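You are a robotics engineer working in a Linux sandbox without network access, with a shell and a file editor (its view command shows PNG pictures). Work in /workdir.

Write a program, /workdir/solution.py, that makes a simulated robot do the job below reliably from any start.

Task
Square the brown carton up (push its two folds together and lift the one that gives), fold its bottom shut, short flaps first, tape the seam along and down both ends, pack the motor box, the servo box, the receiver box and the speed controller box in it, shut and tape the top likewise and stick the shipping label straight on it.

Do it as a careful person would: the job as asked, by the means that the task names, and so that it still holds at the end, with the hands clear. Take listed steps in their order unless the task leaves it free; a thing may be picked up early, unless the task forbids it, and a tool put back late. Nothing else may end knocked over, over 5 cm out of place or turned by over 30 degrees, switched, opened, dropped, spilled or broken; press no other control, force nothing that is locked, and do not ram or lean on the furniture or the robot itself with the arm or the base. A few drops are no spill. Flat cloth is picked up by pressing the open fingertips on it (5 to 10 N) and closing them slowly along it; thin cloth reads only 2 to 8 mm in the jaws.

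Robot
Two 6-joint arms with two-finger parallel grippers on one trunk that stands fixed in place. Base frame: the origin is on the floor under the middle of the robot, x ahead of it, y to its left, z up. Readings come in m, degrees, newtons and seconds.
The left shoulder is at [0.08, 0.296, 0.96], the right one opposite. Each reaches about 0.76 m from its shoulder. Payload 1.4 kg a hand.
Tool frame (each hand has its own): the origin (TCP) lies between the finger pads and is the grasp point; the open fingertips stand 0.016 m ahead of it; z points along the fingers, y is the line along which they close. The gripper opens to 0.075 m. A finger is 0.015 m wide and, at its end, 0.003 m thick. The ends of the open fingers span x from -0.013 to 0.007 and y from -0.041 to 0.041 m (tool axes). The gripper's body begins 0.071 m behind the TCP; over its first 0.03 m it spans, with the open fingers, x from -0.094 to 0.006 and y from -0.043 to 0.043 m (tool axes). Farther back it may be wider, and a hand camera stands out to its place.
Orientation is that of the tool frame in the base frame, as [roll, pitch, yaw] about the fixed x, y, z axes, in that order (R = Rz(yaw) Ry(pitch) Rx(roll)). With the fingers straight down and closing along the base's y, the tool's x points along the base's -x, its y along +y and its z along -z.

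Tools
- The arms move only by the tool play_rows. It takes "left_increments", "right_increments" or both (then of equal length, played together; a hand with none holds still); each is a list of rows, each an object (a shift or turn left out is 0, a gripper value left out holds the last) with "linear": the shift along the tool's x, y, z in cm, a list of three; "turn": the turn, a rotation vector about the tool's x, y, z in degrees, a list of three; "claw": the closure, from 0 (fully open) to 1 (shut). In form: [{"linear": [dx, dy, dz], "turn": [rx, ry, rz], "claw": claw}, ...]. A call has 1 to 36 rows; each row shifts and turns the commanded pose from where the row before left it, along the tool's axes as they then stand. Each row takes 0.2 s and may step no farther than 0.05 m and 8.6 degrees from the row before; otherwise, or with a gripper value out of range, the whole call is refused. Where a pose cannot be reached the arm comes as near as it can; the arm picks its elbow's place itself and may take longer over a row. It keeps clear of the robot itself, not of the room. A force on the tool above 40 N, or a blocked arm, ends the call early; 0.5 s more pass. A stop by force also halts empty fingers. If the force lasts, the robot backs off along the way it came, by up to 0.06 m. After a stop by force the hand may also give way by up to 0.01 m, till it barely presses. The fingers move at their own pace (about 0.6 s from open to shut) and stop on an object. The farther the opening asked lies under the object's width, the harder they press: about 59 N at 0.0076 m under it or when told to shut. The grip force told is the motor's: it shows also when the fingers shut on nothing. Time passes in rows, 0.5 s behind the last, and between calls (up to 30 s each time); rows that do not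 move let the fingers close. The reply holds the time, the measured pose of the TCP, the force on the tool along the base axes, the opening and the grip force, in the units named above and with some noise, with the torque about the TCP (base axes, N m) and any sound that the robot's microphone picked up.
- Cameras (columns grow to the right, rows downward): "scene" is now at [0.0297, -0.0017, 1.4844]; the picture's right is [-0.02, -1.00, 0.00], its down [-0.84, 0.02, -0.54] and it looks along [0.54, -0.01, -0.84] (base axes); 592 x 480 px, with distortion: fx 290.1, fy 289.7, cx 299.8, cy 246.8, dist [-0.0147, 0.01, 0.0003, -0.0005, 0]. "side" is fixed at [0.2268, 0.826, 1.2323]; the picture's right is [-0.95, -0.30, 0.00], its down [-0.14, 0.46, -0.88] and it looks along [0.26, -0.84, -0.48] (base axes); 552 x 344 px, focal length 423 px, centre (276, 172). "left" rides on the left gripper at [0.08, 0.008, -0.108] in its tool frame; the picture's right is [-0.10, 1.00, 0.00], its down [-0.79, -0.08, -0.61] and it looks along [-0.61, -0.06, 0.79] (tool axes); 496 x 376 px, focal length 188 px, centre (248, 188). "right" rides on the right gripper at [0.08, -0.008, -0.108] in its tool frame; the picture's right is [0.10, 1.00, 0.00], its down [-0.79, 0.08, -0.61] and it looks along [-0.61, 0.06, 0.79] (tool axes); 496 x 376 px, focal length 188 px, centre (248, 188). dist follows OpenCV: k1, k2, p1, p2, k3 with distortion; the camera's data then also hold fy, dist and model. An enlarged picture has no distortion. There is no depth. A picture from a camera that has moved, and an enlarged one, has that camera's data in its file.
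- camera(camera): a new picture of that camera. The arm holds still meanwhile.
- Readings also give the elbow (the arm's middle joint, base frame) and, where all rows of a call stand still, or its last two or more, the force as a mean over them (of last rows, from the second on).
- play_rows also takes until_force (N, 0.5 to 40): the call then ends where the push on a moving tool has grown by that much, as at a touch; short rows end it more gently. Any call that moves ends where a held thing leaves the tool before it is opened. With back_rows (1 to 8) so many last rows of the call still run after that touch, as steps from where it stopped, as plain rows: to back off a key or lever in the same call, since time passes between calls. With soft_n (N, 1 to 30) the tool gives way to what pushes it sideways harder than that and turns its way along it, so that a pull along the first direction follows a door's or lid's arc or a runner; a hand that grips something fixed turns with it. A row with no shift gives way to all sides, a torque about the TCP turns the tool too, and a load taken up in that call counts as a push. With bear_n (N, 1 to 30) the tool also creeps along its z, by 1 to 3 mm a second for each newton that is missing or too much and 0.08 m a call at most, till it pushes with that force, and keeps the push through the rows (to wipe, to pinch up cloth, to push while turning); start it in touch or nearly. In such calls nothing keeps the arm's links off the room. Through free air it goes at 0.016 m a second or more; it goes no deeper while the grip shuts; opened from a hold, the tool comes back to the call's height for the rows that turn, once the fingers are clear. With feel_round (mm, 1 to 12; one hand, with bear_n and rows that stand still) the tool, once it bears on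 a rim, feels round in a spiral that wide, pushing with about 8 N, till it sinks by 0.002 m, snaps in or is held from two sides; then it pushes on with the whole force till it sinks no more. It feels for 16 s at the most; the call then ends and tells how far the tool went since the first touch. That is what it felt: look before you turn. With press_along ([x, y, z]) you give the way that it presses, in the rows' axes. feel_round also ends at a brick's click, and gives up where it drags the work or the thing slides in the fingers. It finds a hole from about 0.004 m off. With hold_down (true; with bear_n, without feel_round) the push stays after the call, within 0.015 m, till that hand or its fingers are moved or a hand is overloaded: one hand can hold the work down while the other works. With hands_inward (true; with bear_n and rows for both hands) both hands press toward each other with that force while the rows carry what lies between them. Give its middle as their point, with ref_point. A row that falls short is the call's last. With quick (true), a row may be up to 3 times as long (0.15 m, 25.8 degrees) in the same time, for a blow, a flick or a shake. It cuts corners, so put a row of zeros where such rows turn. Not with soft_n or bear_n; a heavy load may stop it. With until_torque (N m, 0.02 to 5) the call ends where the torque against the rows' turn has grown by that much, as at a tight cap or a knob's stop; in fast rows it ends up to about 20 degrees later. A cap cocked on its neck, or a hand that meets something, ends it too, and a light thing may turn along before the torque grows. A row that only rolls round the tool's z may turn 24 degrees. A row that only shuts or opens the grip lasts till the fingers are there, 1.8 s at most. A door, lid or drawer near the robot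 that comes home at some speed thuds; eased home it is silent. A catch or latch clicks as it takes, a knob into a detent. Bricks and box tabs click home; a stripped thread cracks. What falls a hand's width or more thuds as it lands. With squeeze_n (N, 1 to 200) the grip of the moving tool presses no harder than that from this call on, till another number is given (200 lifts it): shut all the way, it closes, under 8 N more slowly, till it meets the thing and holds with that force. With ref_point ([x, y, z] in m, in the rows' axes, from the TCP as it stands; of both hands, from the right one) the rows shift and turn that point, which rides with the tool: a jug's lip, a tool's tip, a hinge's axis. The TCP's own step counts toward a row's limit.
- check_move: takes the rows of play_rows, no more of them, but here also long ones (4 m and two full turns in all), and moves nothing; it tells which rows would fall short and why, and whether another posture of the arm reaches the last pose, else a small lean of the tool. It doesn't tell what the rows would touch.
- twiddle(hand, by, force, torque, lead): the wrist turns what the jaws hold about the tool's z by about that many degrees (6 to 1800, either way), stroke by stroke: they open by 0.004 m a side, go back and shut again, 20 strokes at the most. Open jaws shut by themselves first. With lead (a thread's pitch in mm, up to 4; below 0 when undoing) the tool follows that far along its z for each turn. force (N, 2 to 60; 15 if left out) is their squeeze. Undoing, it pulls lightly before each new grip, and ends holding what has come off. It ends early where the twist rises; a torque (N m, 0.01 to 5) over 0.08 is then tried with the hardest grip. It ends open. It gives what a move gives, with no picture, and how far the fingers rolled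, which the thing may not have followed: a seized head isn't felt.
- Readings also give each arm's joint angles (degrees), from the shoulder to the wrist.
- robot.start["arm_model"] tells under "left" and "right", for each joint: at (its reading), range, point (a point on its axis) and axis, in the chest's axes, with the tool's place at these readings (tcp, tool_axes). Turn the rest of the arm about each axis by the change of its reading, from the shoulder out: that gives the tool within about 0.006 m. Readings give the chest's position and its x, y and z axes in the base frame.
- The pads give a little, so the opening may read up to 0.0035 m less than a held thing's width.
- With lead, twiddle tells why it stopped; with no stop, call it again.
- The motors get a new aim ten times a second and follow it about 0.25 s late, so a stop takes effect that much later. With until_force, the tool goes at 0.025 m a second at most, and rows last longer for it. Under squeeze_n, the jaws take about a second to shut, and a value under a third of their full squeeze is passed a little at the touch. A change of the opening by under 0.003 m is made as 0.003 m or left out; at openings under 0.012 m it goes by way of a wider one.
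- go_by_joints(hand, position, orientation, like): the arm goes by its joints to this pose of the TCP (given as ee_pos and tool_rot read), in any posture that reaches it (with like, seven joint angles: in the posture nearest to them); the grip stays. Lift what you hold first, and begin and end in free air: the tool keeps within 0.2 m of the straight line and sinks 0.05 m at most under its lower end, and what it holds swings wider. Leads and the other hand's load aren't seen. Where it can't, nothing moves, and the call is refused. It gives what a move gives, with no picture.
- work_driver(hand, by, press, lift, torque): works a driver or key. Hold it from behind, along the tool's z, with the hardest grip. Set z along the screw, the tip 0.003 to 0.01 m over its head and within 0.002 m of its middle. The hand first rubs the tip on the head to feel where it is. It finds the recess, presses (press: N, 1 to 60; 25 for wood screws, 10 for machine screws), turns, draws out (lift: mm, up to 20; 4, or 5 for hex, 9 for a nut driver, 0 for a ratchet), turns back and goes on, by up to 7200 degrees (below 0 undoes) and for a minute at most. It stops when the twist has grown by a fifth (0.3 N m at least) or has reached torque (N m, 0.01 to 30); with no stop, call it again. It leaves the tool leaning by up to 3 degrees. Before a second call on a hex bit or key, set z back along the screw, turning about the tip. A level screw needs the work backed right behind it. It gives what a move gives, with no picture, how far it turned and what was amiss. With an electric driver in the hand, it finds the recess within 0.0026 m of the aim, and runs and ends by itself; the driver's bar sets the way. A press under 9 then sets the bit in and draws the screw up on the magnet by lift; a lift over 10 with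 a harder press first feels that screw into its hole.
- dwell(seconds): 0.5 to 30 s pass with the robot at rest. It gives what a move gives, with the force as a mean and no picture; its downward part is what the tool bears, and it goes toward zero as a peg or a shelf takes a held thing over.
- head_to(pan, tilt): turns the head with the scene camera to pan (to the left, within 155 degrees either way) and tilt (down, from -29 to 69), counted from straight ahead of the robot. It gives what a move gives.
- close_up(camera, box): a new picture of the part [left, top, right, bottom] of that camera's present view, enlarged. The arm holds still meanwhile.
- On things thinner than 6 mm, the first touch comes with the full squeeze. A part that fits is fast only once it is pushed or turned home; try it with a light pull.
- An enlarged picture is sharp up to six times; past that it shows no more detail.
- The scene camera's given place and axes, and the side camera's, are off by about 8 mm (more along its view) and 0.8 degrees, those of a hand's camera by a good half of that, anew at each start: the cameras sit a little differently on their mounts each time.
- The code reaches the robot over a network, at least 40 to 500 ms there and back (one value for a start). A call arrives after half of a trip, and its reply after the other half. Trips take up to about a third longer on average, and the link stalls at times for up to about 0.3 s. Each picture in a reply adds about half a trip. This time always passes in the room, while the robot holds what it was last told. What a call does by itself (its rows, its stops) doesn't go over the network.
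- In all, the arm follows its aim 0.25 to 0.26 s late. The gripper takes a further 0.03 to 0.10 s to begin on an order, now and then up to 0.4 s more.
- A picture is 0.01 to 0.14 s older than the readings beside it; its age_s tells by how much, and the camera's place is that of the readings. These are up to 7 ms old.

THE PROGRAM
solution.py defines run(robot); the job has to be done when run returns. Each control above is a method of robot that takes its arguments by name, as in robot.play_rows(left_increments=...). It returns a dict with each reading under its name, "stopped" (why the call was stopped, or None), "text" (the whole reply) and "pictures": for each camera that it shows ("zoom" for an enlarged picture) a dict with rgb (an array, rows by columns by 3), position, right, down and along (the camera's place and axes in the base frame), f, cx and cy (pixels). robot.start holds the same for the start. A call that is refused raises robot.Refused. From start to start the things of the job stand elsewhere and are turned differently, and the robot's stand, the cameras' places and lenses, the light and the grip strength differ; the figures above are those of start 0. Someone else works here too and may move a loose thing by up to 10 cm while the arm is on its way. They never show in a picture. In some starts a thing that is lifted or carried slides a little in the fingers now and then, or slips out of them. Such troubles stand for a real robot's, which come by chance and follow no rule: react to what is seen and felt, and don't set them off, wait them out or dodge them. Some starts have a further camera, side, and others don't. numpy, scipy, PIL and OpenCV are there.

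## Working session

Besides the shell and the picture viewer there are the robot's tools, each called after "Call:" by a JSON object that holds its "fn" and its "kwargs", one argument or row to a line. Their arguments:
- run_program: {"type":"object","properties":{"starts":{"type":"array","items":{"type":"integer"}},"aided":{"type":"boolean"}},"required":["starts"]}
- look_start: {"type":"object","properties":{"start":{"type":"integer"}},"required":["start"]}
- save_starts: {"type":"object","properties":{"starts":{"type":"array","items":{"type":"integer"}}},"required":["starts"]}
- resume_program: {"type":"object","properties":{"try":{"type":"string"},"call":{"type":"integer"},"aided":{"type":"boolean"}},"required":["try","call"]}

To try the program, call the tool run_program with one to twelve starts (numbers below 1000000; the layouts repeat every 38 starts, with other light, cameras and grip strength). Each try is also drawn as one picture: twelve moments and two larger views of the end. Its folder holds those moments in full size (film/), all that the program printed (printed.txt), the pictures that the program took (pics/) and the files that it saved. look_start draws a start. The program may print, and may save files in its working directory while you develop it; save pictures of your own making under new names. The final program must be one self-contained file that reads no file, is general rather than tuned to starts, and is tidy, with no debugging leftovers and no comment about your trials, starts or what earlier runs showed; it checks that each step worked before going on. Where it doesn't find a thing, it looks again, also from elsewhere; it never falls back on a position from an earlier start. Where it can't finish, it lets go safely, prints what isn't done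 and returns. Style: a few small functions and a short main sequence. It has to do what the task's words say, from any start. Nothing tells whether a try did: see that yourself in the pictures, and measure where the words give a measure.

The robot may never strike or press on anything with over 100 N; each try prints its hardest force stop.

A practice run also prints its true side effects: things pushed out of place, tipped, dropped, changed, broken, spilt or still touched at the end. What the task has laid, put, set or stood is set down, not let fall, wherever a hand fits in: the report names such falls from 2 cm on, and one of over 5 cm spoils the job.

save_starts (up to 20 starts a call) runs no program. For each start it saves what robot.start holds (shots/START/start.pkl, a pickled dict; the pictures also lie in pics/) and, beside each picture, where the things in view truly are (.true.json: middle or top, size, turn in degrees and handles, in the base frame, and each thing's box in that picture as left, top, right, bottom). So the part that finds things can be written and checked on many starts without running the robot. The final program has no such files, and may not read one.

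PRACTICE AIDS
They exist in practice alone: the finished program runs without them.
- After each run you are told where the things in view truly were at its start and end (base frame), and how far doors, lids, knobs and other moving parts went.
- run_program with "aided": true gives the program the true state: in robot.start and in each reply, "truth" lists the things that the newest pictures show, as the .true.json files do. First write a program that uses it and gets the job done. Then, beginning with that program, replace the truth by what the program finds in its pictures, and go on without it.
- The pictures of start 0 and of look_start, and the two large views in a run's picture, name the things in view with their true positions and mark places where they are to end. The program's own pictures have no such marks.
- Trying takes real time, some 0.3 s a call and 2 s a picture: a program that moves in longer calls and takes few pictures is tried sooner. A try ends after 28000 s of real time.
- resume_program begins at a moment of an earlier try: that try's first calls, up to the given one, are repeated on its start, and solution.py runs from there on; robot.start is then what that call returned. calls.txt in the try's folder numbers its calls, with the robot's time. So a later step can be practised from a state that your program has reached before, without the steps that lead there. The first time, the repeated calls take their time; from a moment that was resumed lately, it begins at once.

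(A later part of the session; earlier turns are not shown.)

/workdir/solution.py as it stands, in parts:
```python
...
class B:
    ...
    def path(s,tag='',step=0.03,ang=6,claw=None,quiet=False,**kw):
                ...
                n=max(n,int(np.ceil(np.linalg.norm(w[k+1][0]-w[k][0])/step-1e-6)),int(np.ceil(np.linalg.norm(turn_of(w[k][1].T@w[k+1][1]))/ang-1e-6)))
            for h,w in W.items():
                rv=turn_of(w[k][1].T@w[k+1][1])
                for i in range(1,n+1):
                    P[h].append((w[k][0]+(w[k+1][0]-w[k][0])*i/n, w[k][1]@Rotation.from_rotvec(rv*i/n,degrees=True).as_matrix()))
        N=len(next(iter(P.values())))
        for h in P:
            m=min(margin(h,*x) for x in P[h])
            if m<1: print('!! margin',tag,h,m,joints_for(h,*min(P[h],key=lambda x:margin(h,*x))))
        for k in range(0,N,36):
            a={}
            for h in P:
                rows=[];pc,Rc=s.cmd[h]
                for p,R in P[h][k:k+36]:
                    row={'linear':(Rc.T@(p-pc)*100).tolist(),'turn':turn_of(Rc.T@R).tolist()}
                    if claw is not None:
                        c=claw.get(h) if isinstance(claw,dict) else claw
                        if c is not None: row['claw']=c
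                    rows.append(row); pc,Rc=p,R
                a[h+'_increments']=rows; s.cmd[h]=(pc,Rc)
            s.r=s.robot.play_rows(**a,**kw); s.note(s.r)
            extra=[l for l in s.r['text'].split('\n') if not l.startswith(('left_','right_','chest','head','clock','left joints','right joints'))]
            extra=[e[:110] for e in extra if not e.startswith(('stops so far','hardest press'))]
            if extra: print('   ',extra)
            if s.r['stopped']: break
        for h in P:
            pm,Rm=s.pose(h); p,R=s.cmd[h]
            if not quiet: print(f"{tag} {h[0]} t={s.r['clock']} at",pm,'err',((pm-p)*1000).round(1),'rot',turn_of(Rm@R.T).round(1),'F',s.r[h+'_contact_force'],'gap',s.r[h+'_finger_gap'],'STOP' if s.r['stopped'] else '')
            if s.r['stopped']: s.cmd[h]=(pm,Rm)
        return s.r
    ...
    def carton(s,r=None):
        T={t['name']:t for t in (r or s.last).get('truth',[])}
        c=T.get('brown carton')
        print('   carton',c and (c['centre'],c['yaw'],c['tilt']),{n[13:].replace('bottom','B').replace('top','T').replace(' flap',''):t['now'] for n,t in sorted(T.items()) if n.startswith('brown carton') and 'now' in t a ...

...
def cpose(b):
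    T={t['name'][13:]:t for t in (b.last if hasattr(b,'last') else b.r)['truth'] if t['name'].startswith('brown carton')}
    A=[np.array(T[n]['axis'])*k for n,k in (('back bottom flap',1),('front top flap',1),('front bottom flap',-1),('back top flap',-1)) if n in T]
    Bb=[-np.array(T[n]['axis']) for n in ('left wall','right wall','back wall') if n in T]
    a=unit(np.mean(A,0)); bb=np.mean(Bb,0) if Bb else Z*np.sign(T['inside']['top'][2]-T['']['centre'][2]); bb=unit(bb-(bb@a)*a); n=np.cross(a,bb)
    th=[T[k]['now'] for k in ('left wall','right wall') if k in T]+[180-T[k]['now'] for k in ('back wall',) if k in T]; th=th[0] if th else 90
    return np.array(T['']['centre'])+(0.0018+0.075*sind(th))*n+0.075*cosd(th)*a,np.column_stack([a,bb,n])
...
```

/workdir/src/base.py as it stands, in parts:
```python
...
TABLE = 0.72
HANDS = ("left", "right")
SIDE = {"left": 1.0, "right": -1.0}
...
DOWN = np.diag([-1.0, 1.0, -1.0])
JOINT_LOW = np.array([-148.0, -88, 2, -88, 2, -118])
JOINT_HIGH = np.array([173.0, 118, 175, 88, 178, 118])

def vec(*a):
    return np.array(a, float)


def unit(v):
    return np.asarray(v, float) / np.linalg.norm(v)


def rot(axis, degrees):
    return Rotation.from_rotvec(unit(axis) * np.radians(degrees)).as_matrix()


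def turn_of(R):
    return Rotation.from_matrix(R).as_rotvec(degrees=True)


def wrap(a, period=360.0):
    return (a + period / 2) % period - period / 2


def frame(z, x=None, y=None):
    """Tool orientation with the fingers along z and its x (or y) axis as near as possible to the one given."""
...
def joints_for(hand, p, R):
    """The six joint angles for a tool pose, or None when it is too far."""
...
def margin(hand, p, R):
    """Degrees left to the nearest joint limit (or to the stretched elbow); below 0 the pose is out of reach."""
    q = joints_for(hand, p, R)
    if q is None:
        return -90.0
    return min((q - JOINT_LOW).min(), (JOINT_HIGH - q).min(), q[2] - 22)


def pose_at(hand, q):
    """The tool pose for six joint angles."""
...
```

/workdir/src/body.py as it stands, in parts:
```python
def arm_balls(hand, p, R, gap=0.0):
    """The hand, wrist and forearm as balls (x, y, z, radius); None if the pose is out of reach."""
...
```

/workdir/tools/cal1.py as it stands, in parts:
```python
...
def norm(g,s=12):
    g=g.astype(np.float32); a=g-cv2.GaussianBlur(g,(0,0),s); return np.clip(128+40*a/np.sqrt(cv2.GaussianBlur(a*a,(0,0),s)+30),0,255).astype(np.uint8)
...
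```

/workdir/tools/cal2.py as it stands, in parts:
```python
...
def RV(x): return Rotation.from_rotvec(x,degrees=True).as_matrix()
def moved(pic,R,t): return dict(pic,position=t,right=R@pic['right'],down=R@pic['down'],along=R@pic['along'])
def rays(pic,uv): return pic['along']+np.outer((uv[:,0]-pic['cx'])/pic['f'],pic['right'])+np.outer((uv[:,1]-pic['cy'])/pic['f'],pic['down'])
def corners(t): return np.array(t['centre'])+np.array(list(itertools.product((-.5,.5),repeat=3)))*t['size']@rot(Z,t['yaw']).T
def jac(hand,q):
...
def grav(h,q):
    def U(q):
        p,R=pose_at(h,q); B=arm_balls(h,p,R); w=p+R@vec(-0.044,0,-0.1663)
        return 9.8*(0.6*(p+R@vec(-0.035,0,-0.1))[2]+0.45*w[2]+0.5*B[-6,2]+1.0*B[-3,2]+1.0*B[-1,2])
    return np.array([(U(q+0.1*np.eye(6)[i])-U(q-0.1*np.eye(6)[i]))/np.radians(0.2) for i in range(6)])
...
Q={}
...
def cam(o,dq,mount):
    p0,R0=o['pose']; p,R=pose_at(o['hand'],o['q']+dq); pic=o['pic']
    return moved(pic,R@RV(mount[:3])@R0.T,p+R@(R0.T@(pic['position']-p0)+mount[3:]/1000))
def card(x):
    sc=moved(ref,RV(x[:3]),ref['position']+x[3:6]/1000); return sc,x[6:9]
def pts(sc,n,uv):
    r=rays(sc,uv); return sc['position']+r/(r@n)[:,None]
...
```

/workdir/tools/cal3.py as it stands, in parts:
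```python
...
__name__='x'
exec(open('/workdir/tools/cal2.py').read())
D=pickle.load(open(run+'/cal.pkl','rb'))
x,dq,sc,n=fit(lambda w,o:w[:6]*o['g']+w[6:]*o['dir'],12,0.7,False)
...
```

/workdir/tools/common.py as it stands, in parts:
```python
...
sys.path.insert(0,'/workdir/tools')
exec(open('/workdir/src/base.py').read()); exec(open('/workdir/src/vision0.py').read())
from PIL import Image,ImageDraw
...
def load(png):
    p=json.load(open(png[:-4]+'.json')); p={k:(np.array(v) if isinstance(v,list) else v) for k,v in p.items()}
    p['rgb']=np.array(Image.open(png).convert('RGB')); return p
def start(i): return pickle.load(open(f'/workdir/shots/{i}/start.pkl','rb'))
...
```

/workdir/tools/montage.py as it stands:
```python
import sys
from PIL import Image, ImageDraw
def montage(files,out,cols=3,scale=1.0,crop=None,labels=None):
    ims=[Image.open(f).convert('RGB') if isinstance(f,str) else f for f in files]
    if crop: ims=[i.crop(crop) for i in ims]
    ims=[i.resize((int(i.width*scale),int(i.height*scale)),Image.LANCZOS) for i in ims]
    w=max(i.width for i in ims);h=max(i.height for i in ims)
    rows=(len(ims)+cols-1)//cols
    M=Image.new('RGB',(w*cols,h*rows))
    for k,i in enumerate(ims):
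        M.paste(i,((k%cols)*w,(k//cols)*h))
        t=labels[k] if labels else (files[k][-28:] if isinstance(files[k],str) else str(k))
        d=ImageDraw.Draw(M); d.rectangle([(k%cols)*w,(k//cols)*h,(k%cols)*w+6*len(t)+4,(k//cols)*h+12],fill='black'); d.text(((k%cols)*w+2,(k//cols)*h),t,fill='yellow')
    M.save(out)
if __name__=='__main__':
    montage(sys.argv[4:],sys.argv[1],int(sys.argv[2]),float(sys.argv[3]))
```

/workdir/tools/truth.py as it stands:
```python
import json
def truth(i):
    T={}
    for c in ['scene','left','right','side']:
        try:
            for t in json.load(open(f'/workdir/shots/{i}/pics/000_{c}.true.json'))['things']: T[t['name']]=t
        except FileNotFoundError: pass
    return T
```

View /workdir/v/b.png

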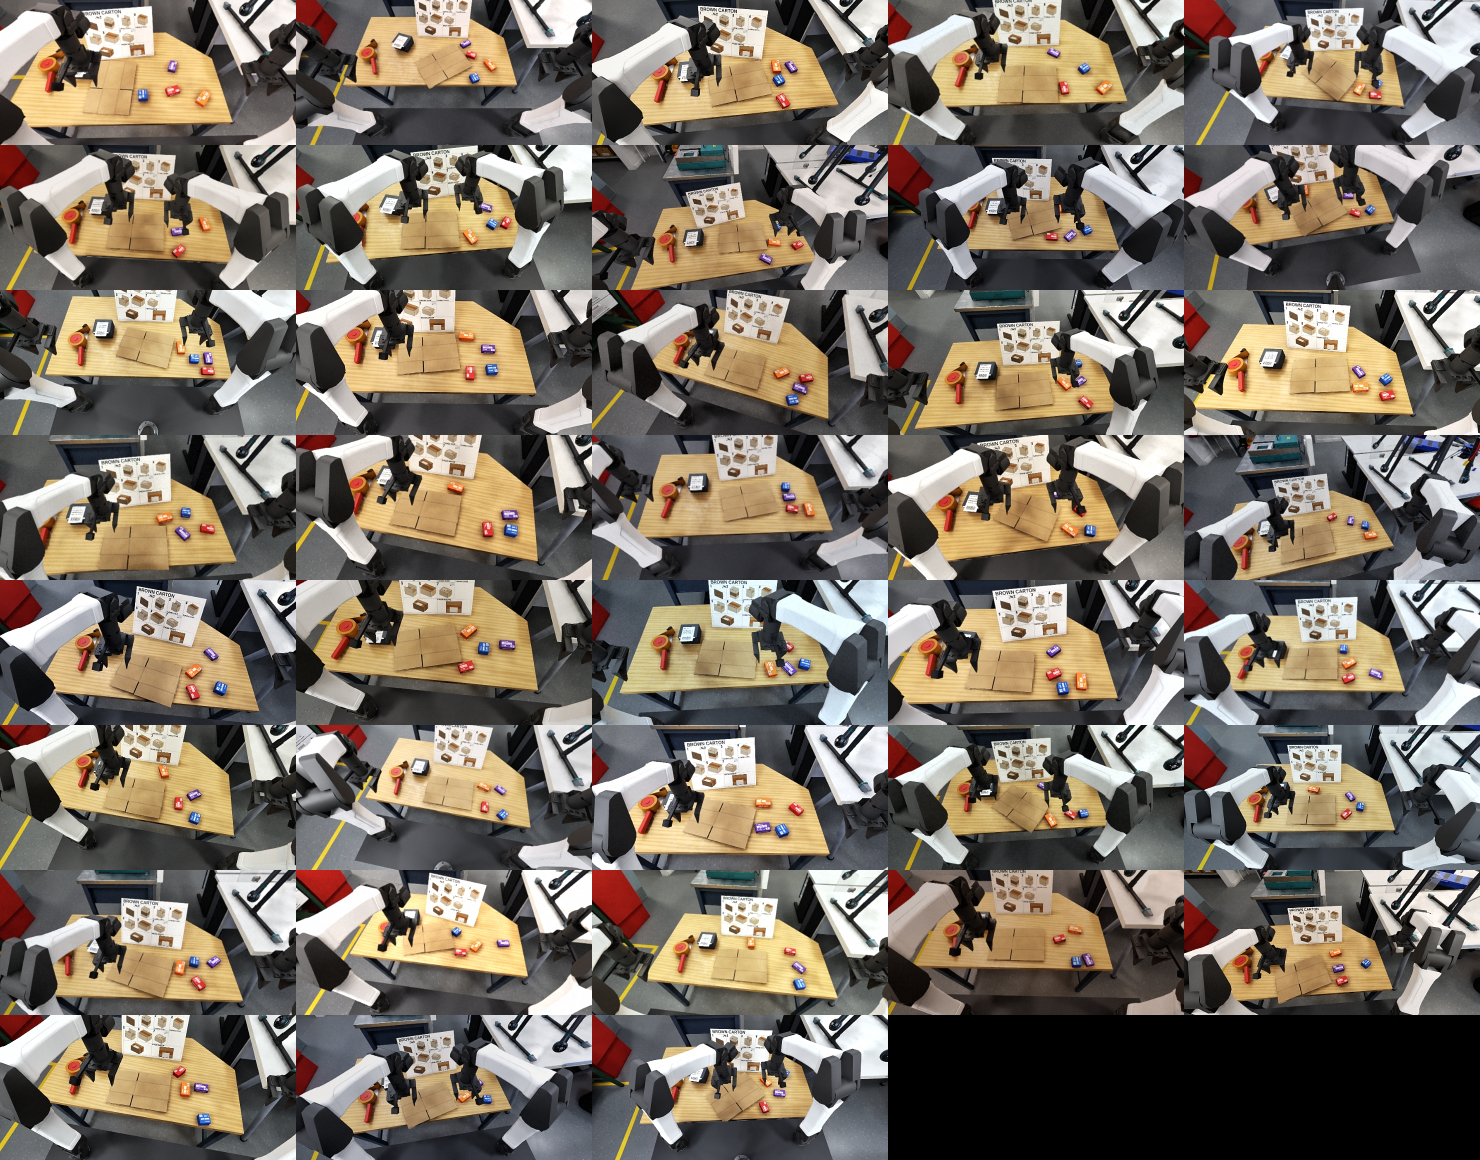

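```bash
cd /workdir; cat > src/vision0.py <<'E'


def project(pic, points):
    d = np.atleast_2d(points) - pic["position"]
    depth = np.maximum(d @ pic["along"], 1e-3)
    x, y = d @ pic["right"] / depth, d @ pic["down"] / depth
    if "dist" in pic:
        k1, k2, p1, p2, k3 = pic["dist"]
        r2 = x * x + y * y
        g = 1 + r2 * (k1 + r2 * (k2 + r2 * k3))
        x, y = x * g + 2 * p1 * x * y + p2 * (r2 + 2 * x * x), y * g + p1 * (r2 + 2 * y * y) + 2 * p2 * x * y
    return np.column_stack([pic["cx"] + pic["f"] * x, pic["cy"] + pic.get("fy", pic["f"]) * y])


def cast(pic, pixels, height, normal=Z):
    """Where the rays through pixels of an undistorted picture meet a plane."""
    uv = (np.atleast_2d(pixels) - (pic["cx"], pic["cy"])) / pic["f"]
    rays = pic["along"] + uv[:, :1] * pic["right"] + uv[:, 1:] * pic["down"]
    return pic["position"] + rays * ((height - pic["position"] @ normal) / (rays @ normal))[:, None]


def placed(pic, turn, position):
    return dict(pic, position=position, **{k: turn @ pic[k] for k in ("right", "down", "along")})


def corners(middle, axes, half):
    return middle + (CUBE * half) @ axes.T


def centroid(outline):
    m = cv2.moments(cv2.convexHull(np.float32(outline)))
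    return vec(m["m10"], m["m01"]) / max(m["m00"], 1e-6), m["m00"]


def blobs(pic, hue, spread, least, scale=2):
    """Convex outlines of the patches of one colour, the largest first."""
    rgb = cv2.resize(cv2.GaussianBlur(pic["rgb"], (0, 0), 0.6), None, fx=scale, fy=scale, interpolation=cv2.INTER_CUBIC)
    hsv = cv2.cvtColor(rgb.astype(np.float32) / 255, cv2.COLOR_RGB2HSV)
    mask = (np.abs(wrap(hsv[..., 0] - hue)) < spread) & (hsv[..., 1] > least) & (hsv[..., 2] > 0.12)
    mask = cv2.morphologyEx(mask.astype(np.uint8), cv2.MORPH_OPEN, np.ones((3, 3)))
    mask = cv2.morphologyEx(mask, cv2.MORPH_CLOSE, np.ones((5, 5)))
    found = sorted(cv2.findContours(mask, cv2.RETR_EXTERNAL, cv2.CHAIN_APPROX_SIMPLE)[0], key=cv2.contourArea, reverse=True)
    return [(cv2.convexHull(c)[:, 0] + 0.5) / scale for c in found[:12] if cv2.contourArea(c) > 25 * scale ** 2]


def fit_block(pic, outline, half, floor=TABLE):
    """Place and yaw of a block that lies on a level floor and has this outline, and the misfit in metres."""
    ways = np.array([(np.cos(t), np.sin(t)) for t in np.radians(np.arange(0, 360, 7.5))]).T
    reach = (outline @ ways).max(axis=0)
    middle = cast(pic, centroid(outline)[0], floor + half[2])[0]
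    pixel = (middle - pic["position"]) @ pic["along"] / pic["f"]

    def misfit(x):
        seen = project(pic, corners(middle + vec(x[0], x[1], 0) / 1000, rot(Z, x[2]), half))
        return ((seen @ ways).max(axis=0) - reach) * pixel * 1000
    yaw = min(range(0, 180, 10), key=lambda t: np.abs(misfit((0, 0, t))).sum())
    fit = least_squares(misfit, vec(0, 0, yaw + 0.5), loss="soft_l1", diff_step=None)
    return middle + vec(*fit.x[:2], 0) / 1000, fit.x[2], np.sqrt(np.mean(fit.fun ** 2)) / 1000
E
python3 - <<'E'
import re
s=open('/workdir/src/base.py').read()
s=s.replace('JOINT_LOW =','''CUBE = np.array([(i, j, k) for i in (-1, 1) for j in (-1, 1) for k in (-1, 1)], float)
# name: half sizes, and the hue, its spread and the least saturation of the colour
BOXES = {"motor box": ((0.028, 0.026, 0.019), (221, 22, 0.3)),
         "servo box": ((0.0375, 0.0225, 0.015), (358, 13, 0.45)),
         "receiver box": ((0.040, 0.024, 0.012), (280, 35, 0.25)),
         "speed controller box": ((0.045, 0.025, 0.014), (20, 10, 0.62))}
JOINT_LOW =''',1)
open('/workdir/src/base.py','w').write(s)
E
cat > tools/cal4.py <<'E'
import sys
__name__='x'
src=open('/workdir/tools/cal2.py').read().replace('def corners(t)','def tcorners(t)')
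exec(src)
D=pickle.load(open(run+'/cal.pkl','rb'))
for d in D:
    for k in ('position','right','down','along'): d['pic'][k]=np.array(d['pic'][k])
T={}
for d in D[:5]:
    for t in d['truth'] or []: T[t['name']]=t
T2={}
for d in D:
    for t in d['truth'] or []: T2[t['name']]=t
print([(n,T[n]['centre'],T2[n]['centre']) for n in BOXES])
sp=D[2]['pic']; L={}
for n,(half,col) in BOXES.items():
    F=sorted([fit_block(sp,o,vec(*half)) for o in blobs(sp,*col)],key=lambda f:f[2]); L[n]=F[0]
    print(n,F[0],T[n]['centre'],T[n]['yaw'])
x0,dq0,sc0,n0_=fit(lambda w,o:0,0,1,False)
V=[]
for i,(pic,h,rd,tr) in enumerate(O['all'],4):
    o=dict(pic=pic,hand=h,i=i); o['q'],o['dir']=Q[i]; o['g']=grav(h,o['q']); o['pose']=pose_at(h,o['q'])
    c=cam(o,*dq0(x0,o)); c['rgb']=D[i]['pic']['rgb']; o['box']={}
    for n,(half,col) in BOXES.items():
        m,yaw,_=L[n]; pr=project(c,corners(m,rot(Z,yaw),vec(*half))); cen,area=centroid(pr)
        if pr.min()<3 or pr[:,0].max()>493 or pr[:,1].max()>373: continue
        for ol in blobs(c,*col):
            c2,a2=centroid(ol)
            if np.linalg.norm(c2-cen)<15 and 0.8<a2/area<1.2: o['box'][n]=c2-cen+project(c,m)[0]; break
    k=[b for b in obs if b['i']==i]; o['ref'],o['uv']=(k[0]['ref'],k[0]['uv']) if k else (np.zeros((0,2)),np.zeros((0,2)))
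    V.append(o)
print([len(o['box']) for o in V])
refuv={n:project(sp,L[n][0]) for n in L}
def fit2(feat,nf,sig,V,truth=False,wc=2):
    def dq(x,o):
        k=9+(12+nf)*HANDS.index(o['hand']); return x[k:k+6]+feat(x[k+12:k+12+nf],o),x[k+6:k+12]
    def marks(x):
        s=moved(sp,RV(x[:3]),sp['position']+x[3:6]/1000); return {n:cast(s,refuv[n],L[n][0][2])[0] for n in L}
    def parts(x):
        sc,n=card(x); M=marks(x); A=[];Bx=[]
        for o in V:
            c=cam(o,*dq(x,o)); A.append((project(c,pts(sc,n,o['ref'][::3]))-o['uv'][::3]).ravel())
            Bx+=[project(c,M[k])[0]-uv for k,uv in o['box'].items()]
        return np.concatenate(A),np.concatenate(Bx),M
    def res(x):
        A,Bx,M=parts(x); pr=[x[:3]/0.5,x[3:6]/5]
        for k in (9,21+nf): pr+=[x[k:k+6]/3,x[k+6:k+9]/0.3,x[k+9:k+12]/3,x[k+12:k+12+nf]/sig]
        if truth: pr+=[(M[k]-T[k]['centre'])*2000 for k in M]
        return np.concatenate([A/wc,Bx/0.7]+pr)
    x=np.zeros(9+2*(12+nf)); x[6:9]=x0[6:9]
    s=least_squares(res,x,loss='soft_l1',x_scale='jac'); x=s.x; A,Bx,M=parts(x)
    print('scene',x[:6].round(2),'card',A.std().round(2),'box',Bx.std().round(2),np.median(np.abs(Bx)).round(2),'err',[((M[k]-T[k]['centre'])[:2]*1000).round(1).tolist() for k in M])
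    for k,h in ((9,'left'),(21+nf,'right')):
        E=[]
        for p,R in ((vec(.4,0.1*SIDE[h],.75),DOWN),(vec(.4,0.12*SIDE[h],.85),rot(X,-45*SIDE[h])@DOWN)):
            q=joints_for(h,p,R); o=dict(hand=h,q=q,g=grav(h,q),dir=0*q); p2,R2=pose_at(h,q+dq(x,o)[0]); E.append(np.r_[(p2-p)*1000,turn_of(R2@R.T)].round(1))
        print('  dq',x[k:k+6].round(2),'mount',x[k+6:k+12].round(1),'feat',x[k+12:k+12+nf].round(2)); print('     tcp',*E)
    return x
print('const'); fit2(lambda w,o:0,0,1,V); fit2(lambda w,o:0,0,1,V,True)
print('flex+dir'); f=lambda w,o:w[:6]*o['g']+w[6:]*o['dir']; sg=vec(.01,.3,.3,1,1,1,.3,.3,.3,.3,.3,.3)
fit2(f,12,sg,V); fit2(f,12,sg,V,True)
E
python3 tools/cal4.py runs/017_start15 | cut -c1-400;python3 tools/cal4.py runs/017_start6 | cut -c1-400
```

```text
[('motor box', [0.569, -0.27, 0.739], [0.569, -0.27, 0.739]), ('servo box', [0.447, -0.374, 0.735], [0.447, -0.374, 0.735]), ('receiver box', [0.429, -0.224, 0.732], [0.429, -0.224, 0.732]), ('speed controller box', [0.54, -0.132, 0.734], [0.54, -0.132, 0.734])]
motor box (array([ 0.5663, -0.2726,  0.739 ]), np.float64(169.3190023302536), np.float64(0.0029000116194305594)) [0.569, -0.27, 0.739] -101.0
servo box (array([ 0.4411, -0.3738,  0.735 ]), np.float64(77.48896731730714), np.float64(0.002873453651240487)) [0.447, -0.374, 0.735] 75.0
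receiver box (array([ 0.4264, -0.2248,  0.732 ]), np.float64(31.850602881791257), np.float64(0.002480954933145144)) [0.429, -0.224, 0.732] 34.0
speed controller box (array([ 0.5352, -0.1338,  0.734 ]), np.float64(104.9773216071532), np.float64(0.002189811556114642)) [0.54, -0.132, 0.734] -75.0
scene [-0.27 -0.11  0.46  1.69  0.69 -1.59] rms px 0.75 1.95 card normal [ 0.86   0.085 -0.504]
  dq [ 0.53  0.77 -0.3  -1.72  1.53 -1.3 ] mount [ 0.1  0.2  0.  -0.2 -1.   0.5] feat []
  dq [-0.44  0.36  0.48 -1.94 -0.07  0.4 ] mount [ 0.5 -0.2 -0.   7.1  0.1 -5.1] feat []
[0, 0, 0, 1, 4, 1, 1, 3, 2, 0, 2, 0, 2, 1, 0, 3, 1, 4, 1, 2, 2, 3, 0, 1, 3, 1, 0, 1, 3, 1, 2, 0, 1, 2, 2, 2, 2, 2, 2, 1]
const
scene [-0.18 -0.19  0.42 -1.03 -2.07  5.79] card 0.74 box 1.24 0.8 err [[6.8, -6.0], [2.9, -5.2], [4.6, -4.5], [3.0, -3.7]]
  dq [ 0.66  0.23 -0.97 -0.8   1.56 -1.41] mount [ 0.1  0.3  0.  -0.5 -0.9  0.4] feat []
     tcp [ 7.7 -3.   0.5  0.7 -2.1 -2. ] [ 6.8 -1.5 -2.1  1.3 -2.8 -1.4]
  dq [-0.44 -0.39 -0.2  -0.58  0.02  0.49] mount [ 0.4 -0.1 -0.   7.3 -0.  -7.3] feat []
     tcp [ 6.2  0.1  2.8  0.5 -1.  -0.9] [ 5.1 -1.8  3.1  0.2 -0.8 -0.8]
scene [-0.11 -0.08  0.52  0.25 -0.94  1.9 ] card 0.79 box 1.29 0.77 err [[3.2, -1.3], [0.4, -0.1], [2.1, -0.5], [-0.5, -0.1]]
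  dq [ 0.65  0.28 -0.8  -0.71  1.59 -1.32] mount [ 0.1  0.2  0.  -0.7 -0.3  0.4] feat []
     tcp [ 6.3 -2.2 -0.3  0.8 -1.8 -2. ] [ 5.4 -1.2 -3.   1.3 -2.4 -1.3]
  dq [-0.03 -0.51  0.25 -0.88  0.02  0.74] mount [ 0.4 -0.1 -0.   6.3  0.1 -6.3] feat []
     tcp [ 3.6  2.2  2.   0.5 -1.  -0.8] [ 2.6  0.6  2.4  0.2 -0.6 -0.6]
flex+dir
scene [-0.2  -0.35  0.52 -1.55 -1.91  2.6 ] card 0.64 box 1.1 0.55 err [[7.8, -4.7], [4.1, -3.8], [5.6, -3.5], [3.6, -2.8]]
  dq [ 0.76  0.82 -0.8  -1.23  1.65 -1.27] mount [ 0.1 -0.1  0.   1.1  0.1  0. ] feat [ 0.   -0.01  0.07 -0.05  1.32 -0.09 -0.15  0.05  0.02 -0.04 -0.04  0.04]
     tcp [ 7.5 -3.6 -3.9  0.8 -2.  -2. ] [ 7.1 -2.9 -5.2  1.  -2.5 -1.4]
  dq [-0.45 -1.01  0.24 -0.81 -0.14  0.31] mount [ 0.5 -0.1  0.   7.  -0.4 -5.2] feat [ 0.   -0.04  0.03 -0.46 -0.37  0.71 -0.09 -0.01 -0.07 -0.06 -0.01 -0.05]
     tcp [ 5.8  0.2  3.1  0.7 -1.1 -0.8] [ 4.5 -1.9  3.8  0.2 -1.1 -0.7]
scene [-0.14 -0.1   0.58 -0.03 -1.29  0.06] card 0.67 box 1.08 0.58 err [[2.4, -0.9], [-0.0, 0.4], [1.5, -0.3], [-1.4, -0.0]]
  dq [ 0.85 -0.01 -0.44 -1.13  1.63 -1.17] mount [ 0.1 -0.1  0.   0.3 -0.7  0.4] feat [-0.   -0.05  0.01 -0.1   0.84 -0.08 -0.13  0.02  0.01 -0.02 -0.04  0.04]
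     tcp [ 4.3 -2.7 -3.7  1.  -1.6 -2. ] [ 3.7 -2.7 -5.2  1.2 -2.1 -1.5]
  dq [-0.16 -1.59  1.66 -1.2  -0.24  0.43] mount [ 0.5 -0.1 -0.   5.5  0.4 -4.9] feat [ 0.   -0.05  0.13 -0.39 -0.51  0.8  -0.09 -0.01 -0.07 -0.05 -0.02 -0.05]
     tcp [ 1.5  0.6  2.4  0.7 -0.9 -0.6] [ 0.1 -0.6  3.   0.3 -0.8 -0.5]
[('motor box', [0.357, -0.333, 0.739], [0.357, -0.333, 0.739]), ('servo box', [0.362, -0.428, 0.735], [0.362, -0.428, 0.735]), ('receiver box', [0.492, -0.326, 0.732], [0.492, -0.326, 0.732]), ('speed controller box', [0.286, -0.18, 0.734], [0.286, -0.18, 0.734])]
motor box (array([ 0.3662, -0.3306,  0.739 ]), np.float64(49.075662575688774), np.float64(0.002967344765559376)) [0.357, -0.333, 0.739] 47.0
servo box (array([ 0.3723, -0.4246,  0.735 ]), np.float64(143.8461945127512), np.float64(0.003279822513162932)) [0.362, -0.428, 0.735] 142.0
receiver box (array([ 0.5018, -0.3221,  0.732 ]), np.float64(66.71750711008634), np.float64(0.0031785502448672563)) [0.492, -0.326, 0.732] -115.0
speed controller box (array([ 0.2908, -0.1758,  0.734 ]), np.float64(26.669323112796196), np.float64(0.011394009957841683)) [0.286, -0.18, 0.734] 27.0
scene [-0.32  0.15  1.3  -7.23  3.49  2.6 ] rms px 0.71 2.32 card normal [ 0.855  0.108 -0.508]
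  dq [-1.54  0.85  0.06  1.79  0.73 -1.76] mount [ 0.2 -0.  -0.  -0.8  3.5  5.2] feat []
  dq [ 1.72  0.28 -0.25 -2.43 -0.27 -1.23] mount [ 0.3 -0.2 -0.1 -3.2  2.4  2.6] feat []
[1, 0, 0, 0, 2, 0, 1, 2, 0, 0, 0, 1, 0, 1, 0, 0, 0, 0, 0, 0, 0, 0, 1, 0, 0, 0, 0, 1, 0, 0, 0, 0, 0, 0, 1, 2, 2, 0, 0, 0]
const
scene [-0.35  0.18  1.11 -6.44  4.83  4.47] card 0.54 box 1.91 0.82 err [[9.2, 7.1], [12.4, 7.2], [10.2, 11.5], [1.0, 8.6]]
  dq [-1.44  0.86 -0.44  2.35  0.75 -1.7 ] mount [ 0.1  0.  -0.  -0.9  3.1  4. ] feat []
     tcp [-3.2 16.3 -2.6  1.9  2.2 -0.3] [-2.2 11.9 -5.4  1.1  1.4  0.3]
  dq [ 1.6  -0.02 -0.23 -2.21 -0.31 -1.18] mount [ 0.4 -0.3 -0.1 -2.5  3.5  3.3] feat []
     tcp [ 3.5 14.6 -0.3  1.4 -2.   2.8] [ 3.3 11.   0.7  0.7 -3.2  2.5]
scene [ -0.37   0.08   0.13 -10.     3.46   2.4 ] card 0.7 box 2.24 1.25 err [[0.7, -0.0], [2.4, 0.1], [1.9, 1.9], [-4.7, 2.6]]
  dq [-0.38  1.27 -0.61  1.98  0.74 -1.46] mount [ 0.1  0.  -0.  -0.5  2.5  5.6] feat []
     tcp [-5.7  9.4 -5.1  1.8  2.  -1.1] [-4.   5.3 -7.3  1.1  1.5 -0.6]
  dq [ 0.71  0.26  0.28 -2.51 -0.25 -1.22] mount [ 0.4 -0.6 -0.1 -0.3  3.1  0. ] feat []
     tcp [ 4.   7.5 -4.   1.1 -1.6  1.9] [ 3.8  5.1 -3.1  0.6 -2.8  1.6]
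flex+dir
scene [-0.43  0.43  0.87 -2.98  6.53  0.48] card 0.37 box 1.6 0.7 err [[5.7, 8.4], [8.6, 9.1], [5.5, 12.5], [-1.2, 9.2]]
  dq [-1.09  0.8  -1.66  2.87  0.74 -1.57] mount [ 0.1 -0.  -0.  -0.2  2.5  5. ] feat [ 0.   -0.03 -0.16 -0.19 -0.55 -0.08 -0.18 -0.02 -0.    0.01 -0.2   0.15]
     tcp [-3.9 14.  -2.6  2.   2.4 -0.5] [-2.3 10.  -5.1  1.3  1.8  0.1]
  dq [ 1.64 -0.91 -0.29 -2.07 -0.54 -1.06] mount [ 0.2 -0.2 -0.  -3.3  2.   2.9] feat [ 0.   -0.06 -0.12 -0.05 -1.65  0.7  -0.11 -0.02 -0.02 -0.07 -0.03 -0.09]
     tcp [ 0.5 14.  -0.4  1.4 -1.6  2.7] [ 0.7 10.4  0.4  0.4 -2.8  2.4]
scene [-0.32  0.26 -0.36 -3.05  2.86 -1.41] card 0.51 box 1.78 0.78 err [[0.2, -0.5], [0.9, 0.3], [0.2, 0.4], [-3.3, 1.6]]
  dq [-0.05  2.36 -2.18  2.64  0.75 -1.75] mount [ 0.1 -0.  -0.   0.4  2.5  7.8] feat [-0.    0.06 -0.02 -0.14  0.23 -0.26 -0.3  -0.   -0.01 -0.05 -0.33  0.11]
     tcp [-1.9  5.2 -3.   1.7  1.7 -1.7] [ 0.2  2.7 -5.3  1.   1.  -1.1]
  dq [ 0.3  -0.97 -0.12 -2.3  -0.53 -1.13] mount [ 0.2 -0.4 -0.  -1.9  1.6  0.1] feat [ 0.   -0.08 -0.2   0.3  -1.72  0.7  -0.1  -0.03 -0.04 -0.09 -0.02 -0.12]
     tcp [ 2.8  4.5 -3.   1.2 -1.2  1.4] [ 2.8  1.9 -2.2  0.3 -2.5  1.1]
```

```bash
cd /workdir; grep -h "^table" runs/01[0-5]_start15/printed.txt; cat runs/015_start15/calls.txt | cut -c1-150 | head -30; python3 - <<'E'
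import pickle
s=pickle.load(open('/workdir/shots/15/start.pkl','rb'))
print({k:v for k,v in s.items() if k not in('pictures','text','arm_model')})
print(s['text'])
import json
for t in json.load(open('/workdir/shots/15/pics/000_side.true.json')): print(t)
E
```

```text
table 0.004747122615082931 0.0010626332018689002 [10.6, 9.1]
table 0.004828171837431935 0.0009745527936070278 [7.8, 6.0]
table 0.004770933432935701 0.0007265912168050541 [8.9, 7.4]
table 0.0013047028744173647 0.00028619525530220336 [3.4, 11.6]
table 0.0011181302418338988 0.00021740725393850637 [2.0, 7.3]
table 0.004682641649109426 0.000912954357975458 [10.2, 10.6]
table 0.005720296373156434 0.0008280481398223198 [14.1, 8.1]
table 0.005521290230124553 0.000911644551591188 [9.1, 7.4]
table 0.006312373190042459 0.0010496332018689002
table 0.006487639817120961 0.0010766513196485685
table 0.00641313289326201 0.0008280481398223198
table 0.006487639817120961 0.0010766513196485685
1 3.8 s play_rows
2 6.2 s play_rows
3 14.2 s play_rows
4 15.8 s play_rows
5 16.2 s close_up
6 17.9 s play_rows
7 20.6 s play_rows
8 20.9 s close_up
9 25.2 s play_rows
10 25.5 s close_up
11 27.3 s play_rows
12 27.6 s close_up
13 33.0 s play_rows
14 34.1 s play_rows
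15 34.4 s close_up
16 37.8 s play_rows
{'stopped': None, 'clock': 0.0, 'left_ee_pos': [0.3588, 0.1662, 0.9357], 'left_tool_rot': [179.9, 0.1, 179.9], 'left_contact_force': [-0.6, 0.3, -0.2], 'left_torque': [0.0, -0.03, 0.01], 'left_finger_gap': 0.075, 'left_gripper_force': 0.1, 'left_joint angles': [21.4, 21.6, 0.0, 88.8, 69.5, 90.2, 21.3], 'left_elbow': [0.169, 0.257, 1.205], 'right_ee_pos': [0.2649, -0.4532, 0.9965], 'right_tool_rot': [-179.5, 0.2, 179.8], 'right_contact_force': [-0.1, -0.9, 0.0], 'right_torque': [-0.01, 0.0, -0.03], 'right_finger_gap': 0.075, 'right_gripper_force': 0.0, 'right_joint angles': [-31.4, 4.1, 0.0, 96.6, 78.9, 90.4, -31.3], 'right_elbow': [0.093, -0.3199, 1.223], 'chest position': [0.0, -0.0001, 0.9601], 'chest axes': [[1.0, -0.0002, 0.0], [0.0002, 1.0, 0.0], [0.0, 0.0, 1.0]], 'head pan, tilt': [-4.3, 54.0]}
clock: 0.0
left_ee_pos: [0.3588, 0.1662, 0.9357]
left_tool_rot: [179.9, 0.1, 179.9]
left_contact_force: [-0.6, 0.3, -0.2]
left_torque: [0.0, -0.03, 0.01]
left_finger_gap: 0.075
left_gripper_force: 0.1
left_joint angles: [21.4, 21.6, 0.0, 88.8, 69.5, 90.2, 21.3]
left_elbow: [0.169, 0.257, 1.205]
right_ee_pos: [0.2649, -0.4532, 0.9965]
right_tool_rot: [-179.5, 0.2, 179.8]
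right_contact_force: [-0.1, -0.9, 0.0]
right_torque: [-0.01, 0.0, -0.03]
right_finger_gap: 0.075
right_gripper_force: 0.0
right_joint angles: [-31.4, 4.1, 0.0, 96.6, 78.9, 90.4, -31.3]
right_elbow: [0.093, -0.3199, 1.223]
chest position: [0.0, -0.0001, 0.9601]
chest axes: [[1.0, -0.0002, 0.0], [0.0002, 1.0, 0.0], [0.0, 0.0, 1.0]]
head pan, tilt: [-4.3, 54.0]
time_s
things
```

View /workdir/runs/016_start15/film.png

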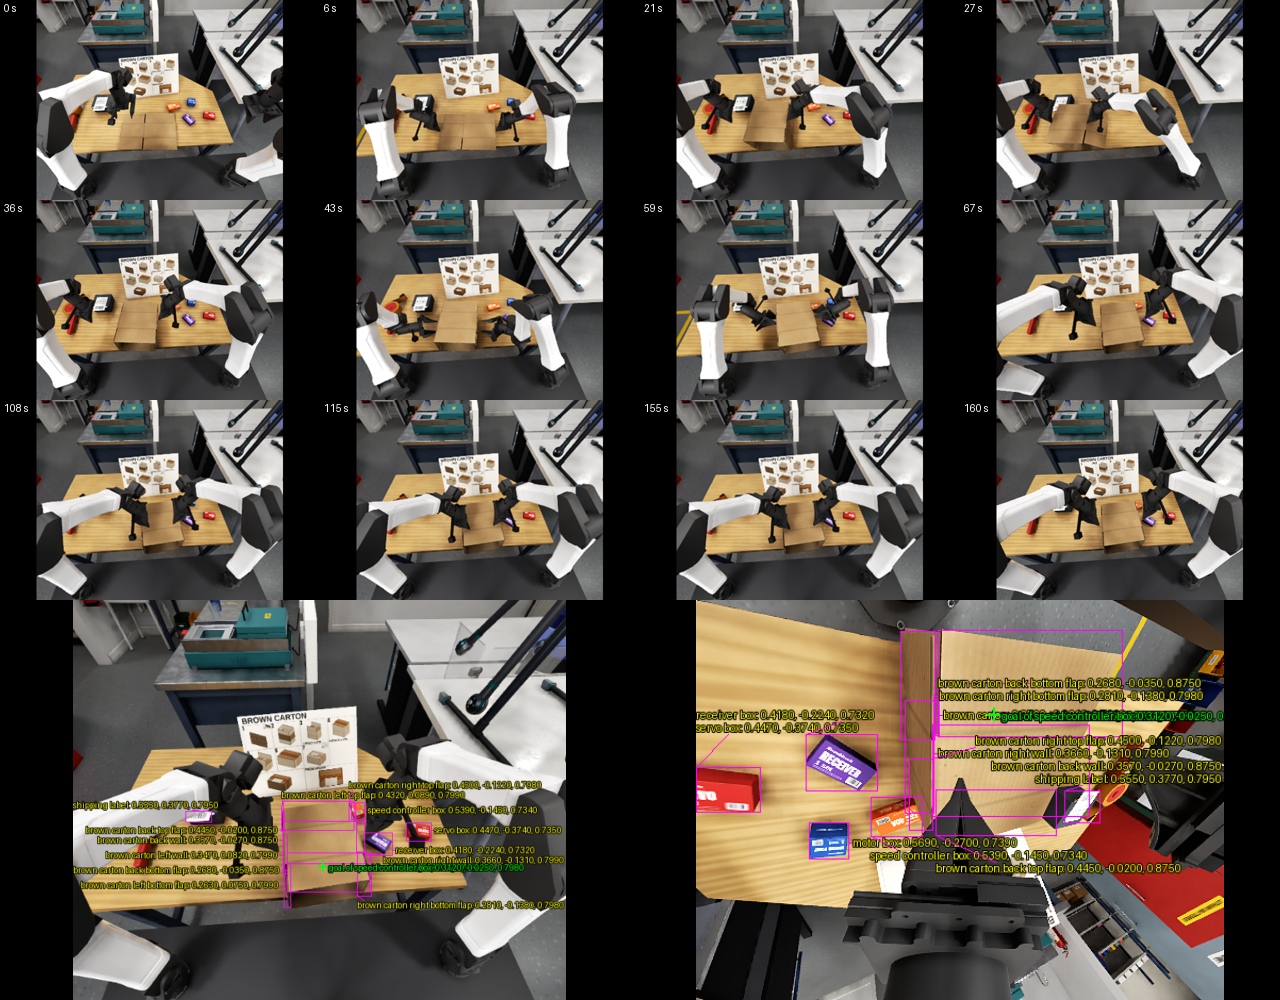

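```bash
cd /workdir; cat > src/rig.py <<'E'


def between(a, b, t):
    return a[0] + (b[0] - a[0]) * t, a[1] @ Rotation.from_rotvec(t * turn_of(a[1].T @ b[1]), degrees=True).as_matrix()


def jacobian(hand, q, point):
    """How a point of the tool (in tool axes) shifts for each joint's turn, in metres a radian."""
    def place(q):
        p, R = pose_at(hand, q)
        return p + R @ point
    return np.column_stack([place(q + 0.01 * d) - place(q) for d in np.eye(6)]) / np.radians(0.01)


def loaded(hand, pose, force, point=TIP):
    """The aim that leaves the soft arm at this pose while it pushes with this force."""
    q = joints_for(hand, *pose)
    return pose_at(hand, q + np.degrees(jacobian(hand, q, point).T @ force / STIFFNESS))


def at(place, R, point=TIP):
    """The tool pose that brings a point of the tool to a place."""
    return place - R @ point, R


class Rig:
    """The robot, with its poses and pictures corrected by the calibration."""

    def __init__(self, robot):
        self.robot, self.reply = robot, robot.start
        self.zero = {hand: np.zeros(6) for hand in HANDS}
        self.mount = {camera: np.zeros(6) for camera in HANDS + ("scene",)}
        self.sent = {hand: self.read(hand) for hand in HANDS}

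    def read(self, hand):
        return vec(*self.reply[hand + "_ee_pos"]), Rotation.from_euler("xyz", self.reply[hand + "_tool_rot"], degrees=True).as_matrix()

    def shifted(self, hand, pose, sign):
        q = joints_for(hand, *pose)
        if q is None:
            raise Trouble("the %s hand cannot reach" % hand)
        return pose_at(hand, q + sign * self.zero[hand])

    def pose(self, hand):
        return self.shifted(hand, self.read(hand), 1)

    def aim(self, hand):
        return self.shifted(hand, self.sent[hand], 1)

    def tip(self, hand):
        p, R = self.pose(hand)
        return p + R @ TIP

    def force(self, hand):
        return vec(*self.reply[hand + "_contact_force"])

    def gap(self, hand):
        return self.reply[hand + "_finger_gap"]

    def move(self, ways, step=0.035, turn=7.0, claw=None, **options):
        """Leads one or both hands through way points, in step with each other. Tells whether it ran to the end."""
        count = max(len(way) for way in ways.values())
        ways = {hand: [self.aim(hand)] + list(way) + [way[-1]] * (count - len(way)) for hand, way in ways.items()}
        poses = {hand: [] for hand in ways}
        for k in range(count):
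            rows = int(np.ceil(max([1.0] + [max(np.linalg.norm(w[k + 1][0] - w[k][0]) / step,
                                                np.linalg.norm(turn_of(w[k][1].T @ w[k + 1][1])) / turn) for w in ways.values()])))
            for hand, w in ways.items():
                poses[hand] += [self.shifted(hand, between(w[k], w[k + 1], (i + 1) / rows), -1) for i in range(rows)]
        for first in range(0, len(poses[hand]), 36):
            call = {}
            for hand in ways:
                call[hand + "_increments"] = rows = []
                for p, R in poses[hand][first:first + 36]:
                    p0, R0 = self.sent[hand]
                    rows.append({"linear": (100 * R0.T @ (p - p0)).tolist(), "turn": turn_of(R0.T @ R).tolist()})
                    if claw is not None:
                        rows[-1]["claw"] = float(claw)
                    self.sent[hand] = p, R
            self.reply = self.robot.play_rows(**call, **options)
            if self.reply["stopped"]:
                self.sent.update({hand: self.read(hand) for hand in ways})
                return False
        return True

    def settle(self, goals, **options):
        """Makes up for what the joints' friction has left of the way to a pose in free air."""
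        ways = {}
        for hand, goal in goals.items():
            q = joints_for(hand, *self.aim(hand)) + joints_for(hand, *goal) - joints_for(hand, *self.pose(hand))
            ways[hand] = [pose_at(hand, q)]
        return self.move(ways, **options)

    def grip(self, hand, opening, **options):
        return self.move({hand: [self.aim(hand)]}, claw=1 - opening / OPEN, **options)
E
python3 - <<'E'
s=open('/workdir/src/base.py').read()
s=s.replace('JOINT_LOW =','''OPEN = 0.075
TIP = np.array([-0.003, 0.0, 0.016])
STIFFNESS = np.array([350.0, 400, 350, 14, 14, 12])
JOINT_LOW =''',1).replace('def vec(','''class Trouble(Exception):
    """A step could not be done."""


def sind(degrees):
    return np.sin(np.radians(degrees))


def cosd(degrees):
    return np.cos(np.radians(degrees))


def vec(''',1)
open('/workdir/src/base.py','w').write(s)
E
cp src/dev.py src/dev_old.py
cat > src/dev.py <<'E'
import json, pickle
np.set_printoptions(precision=4,suppress=True,linewidth=220)
CAL={15:dict(left=([0.65,0.28,-0.8,-0.71,1.59,-1.32],[0.1,0.2,0,-0.7,-0.3,0.4]),right=([-0.03,-0.51,0.25,-0.88,0.02,0.74],[0.4,-0.1,0,6.3,0.1,-6.3]),scene=[-0.11,-0.08,0.52,0.25,-0.94,1.9])}
class B(Rig):
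    def __init__(s,robot,cal=15):
        Rig.__init__(s,robot); s.T={}; s.cams={}; s.last=robot.start
        if 'left_ee_pos' not in s.reply: pass
        for h in HANDS: s.zero[h]=vec(*CAL[cal][h][0]); s.mount[h]=vec(*CAL[cal][h][1])
        s.note(s.last)
    def note(s,r):
        for t in r.get('truth',[]) or []: s.T[t['name']]=t
    def go(s,tag='',quiet=False,**kw):
        W={h:kw.pop(h) for h in HANDS if h in kw}
        for h,w in W.items():
            m=min(margin(h,*x) for x in w)
            if m<2: print('!! margin',tag,h,round(m,1),joints_for(h,*min(w,key=lambda x:margin(h,*x))))
        ok=s.move(W,**kw); r=s.reply
        extra=[l for l in r['text'].split('\n') if not l.startswith(('left_','right_','chest','head','clock','left joints','right joints','stops so far','hardest press'))]
        if extra: print('   ',[e[:130] for e in extra])
        for h in W:
            pm,Rm=s.pose(h); p,R=W[h][-1]
            if not quiet or not ok: print(f"{tag} {h[0]} t={r['clock']} at",pm,'err',((pm-p)*1000).round(1),'rot',turn_of(Rm@R.T).round(1),'F',r[h+'_contact_force'],'gap',r[h+'_finger_gap'],'' if ok else 'STOP')
        return ok
    def by(s,h,d,tag='',**kw):
        p,R=s.aim(h); return s.go(tag,**{h:[(p+d,R)]},**kw)
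    def pic(s,cam):
        r=s.robot.camera(camera=cam); s.note(r); s.last=r; return r['pictures'][cam]
    def zoom(s,cam,P,half):
        if cam in ('scene','side'):
            if cam not in s.cams: s.cams[cam]=s.robot.start['pictures'].get(cam) or s.pic(cam)
            pic=s.cams[cam]
        else: pic=s.pic(cam)
        d=np.array(P)-pic['position']; z=d@pic['along']
        u=pic['cx']+pic['f']*(d@pic['right'])/z; v=pic['cy']+pic['f']*(d@pic['down'])/z
        k=half*pic['f']/z; H,Wd=pic['rgb'].shape[:2]
        r=s.robot.close_up(camera=cam,box=[int(max(0,u-k)),int(max(0,v-k*H/Wd)),int(min(Wd,u+k)),int(min(H,v+k*H/Wd))]); s.note(r); s.last=r
        return r['pictures']['zoom']
    def carton(s):
        T={t['name']:t for t in s.last.get('truth',[])}
        c=T.get('brown carton')
        print('   carton',c and (c['centre'],c['yaw'],c['tilt']),{n[13:].replace('bottom','B').replace('top','T').replace(' flap',''):t['now'] for n,t in sorted(T.items()) if n.startswith('brown carton') and 'now' in t and abs(t['now'])>1.5 and n[13:]!='back wall'})
def cpose(b):
    T={t['name'][13:]:t for t in b.last['truth'] if t['name'].startswith('brown carton')}
    A=[np.array(T[n]['axis'])*k for n,k in (('back bottom flap',1),('front top flap',1),('front bottom flap',-1),('back top flap',-1)) if n in T]
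    Bb=[-np.array(T[n]['axis']) for n in ('left wall','right wall','back wall') if n in T]
    a=unit(np.mean(A,0)); bb=np.mean(Bb,0) if Bb else Z*np.sign(T['inside']['top'][2]-T['']['centre'][2]); bb=unit(bb-(bb@a)*a); n=np.cross(a,bb)
    th=[T[k]['now'] for k in ('left wall','right wall') if k in T]+[180-T[k]['now'] for k in ('back wall',) if k in T]; th=th[0] if th else 90
    return np.array(T['']['centre'])+(0.0018+0.075*sind(th))*n+0.075*cosd(th)*a,np.column_stack([a,bb,n])
def see(b,c='scene',P=(0.38,0.03,0.82),half=0.24):
    b.zoom(c,vec(*P),half); b.carton()
def heading(v): return np.degrees(np.arctan2(v[1],v[0]))
def resumed(robot,cal=15):
    if 'left_ee_pos' not in robot.start:
        r=robot.dwell(seconds=0.5); r['pictures']={}; robot.start.update(r)
    return B(robot,cal)
def swing(hand,a,b_,n=8):
    q0,q1=joints_for(hand,*a),joints_for(hand,*b_)
    return [pose_at(hand,q0+(q1-q0)*(i+1)/n) for i in range(n)]
E
cat > build.sh <<'E'
#!/bin/sh
cd /workdir; cat src/base.py src/body.py src/vision0.py src/rig.py src/dev.py "$@" > solution.py; python3 -m py_compile solution.py; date
E
echo "exec(open('/workdir/src/rig.py').read())" >> tools/common.py
cat > tools/k5.py <<'E'
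exec(open('/workdir/tools/common.py').read())
def clamp(inward,d,beta,roll=0):
    R=frame(inward*cosd(beta)+d*sind(beta),x=inward*sind(beta)-d*cosd(beta))
    return R
for x in (0.36,0.40,0.45,0.5):
  for beta in (25,35,45,55):
    out=[]
    for phi in (15,25,35,45,55,65):
        m=99;cl=1
        for h0,h1 in ((0.0785,0.1265),(0.05,0.0785),):
          for t in (0,15,30,45,60,75,90):
            c=vec(x,0,0.72+h0*cosd(t)+h1*sind(t)+0.012*(0<t<90)); d=cosd(phi+t)*X-sind(phi+t)*Z
            R=clamp(-Y,d,beta); P=at(c+0.1086*Y,R,vec(0.007,0,0.016))
            if joints_for('left',*P) is None: m=-90; continue
            m=min(m,margin('left',*P),margin('left',*loaded('left',P,-10*Y)))
            Bs=arm_balls('left',*P,0.04); cl=min(cl,(Bs[:,2]-Bs[:,3]).min()-0.72)
        out.append('%4.0f/%3.0f'%(m,cl*1000))
    print(x,beta,*out)
E
python3 tools/k5.py
```

```text
0.36 25  -18/ -3   -6/ -6    8/ -9   21/-10   12/-10    2/ -9
0.36 35  -27/  3  -13/  3    2/  4   16/  6    5/  8   -5/ 11
0.36 45  -35/  9  -21/ 13   -3/ 17   10/ 22   -1/ 27  -12/ 24
0.36 55  -43/ 15  -27/ 23   -7/ 26    4/ 28   -8/ 31  -19/ 34
0.4 25   -8/ -3    4/ -6   18/ -9   15/-10    4/-10   -7/ -9
0.4 35  -16/  3   -2/  3   13/  4    8/  6   -3/  8  -14/ 11
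0.4 45  -23/  9   -8/ 13    8/ 17    2/ 22  -10/ 27  -22/ 24
0.4 55  -30/ 15  -14/ 23    5/ 26   -5/ 28  -18/ 31  -32/ 34
0.45 25    3/ -3   16/ -6   16/ -9    4/-10   -8/-10  -19/ -9
0.45 35   -3/  3   10/  3   10/  4   -3/  6  -16/  8  -30/ 11
0.45 45  -10/  9    5/ 13    3/ 17  -12/ 22  -28/ 27  -90/ 32
0.45 55  -15/ 15    0/ 23   -4/ 26  -22/ 28  -90/ 31  -90/ 34
0.5 25   14/ -3   17/ -6    3/ -9  -11/-10  -28/-10  -90/ -9
0.5 35    8/  3   11/  3   -5/  4  -90/  6  -90/  8  -90/ 12
0.5 45    2/  9    4/ 13  -18/ 17  -90/ 22  -90/ 27  -90/ 32
0.5 55   -3/ 15   -4/ 23  -90/ 26  -90/ 28  -90/ 31  -90/ 34
```

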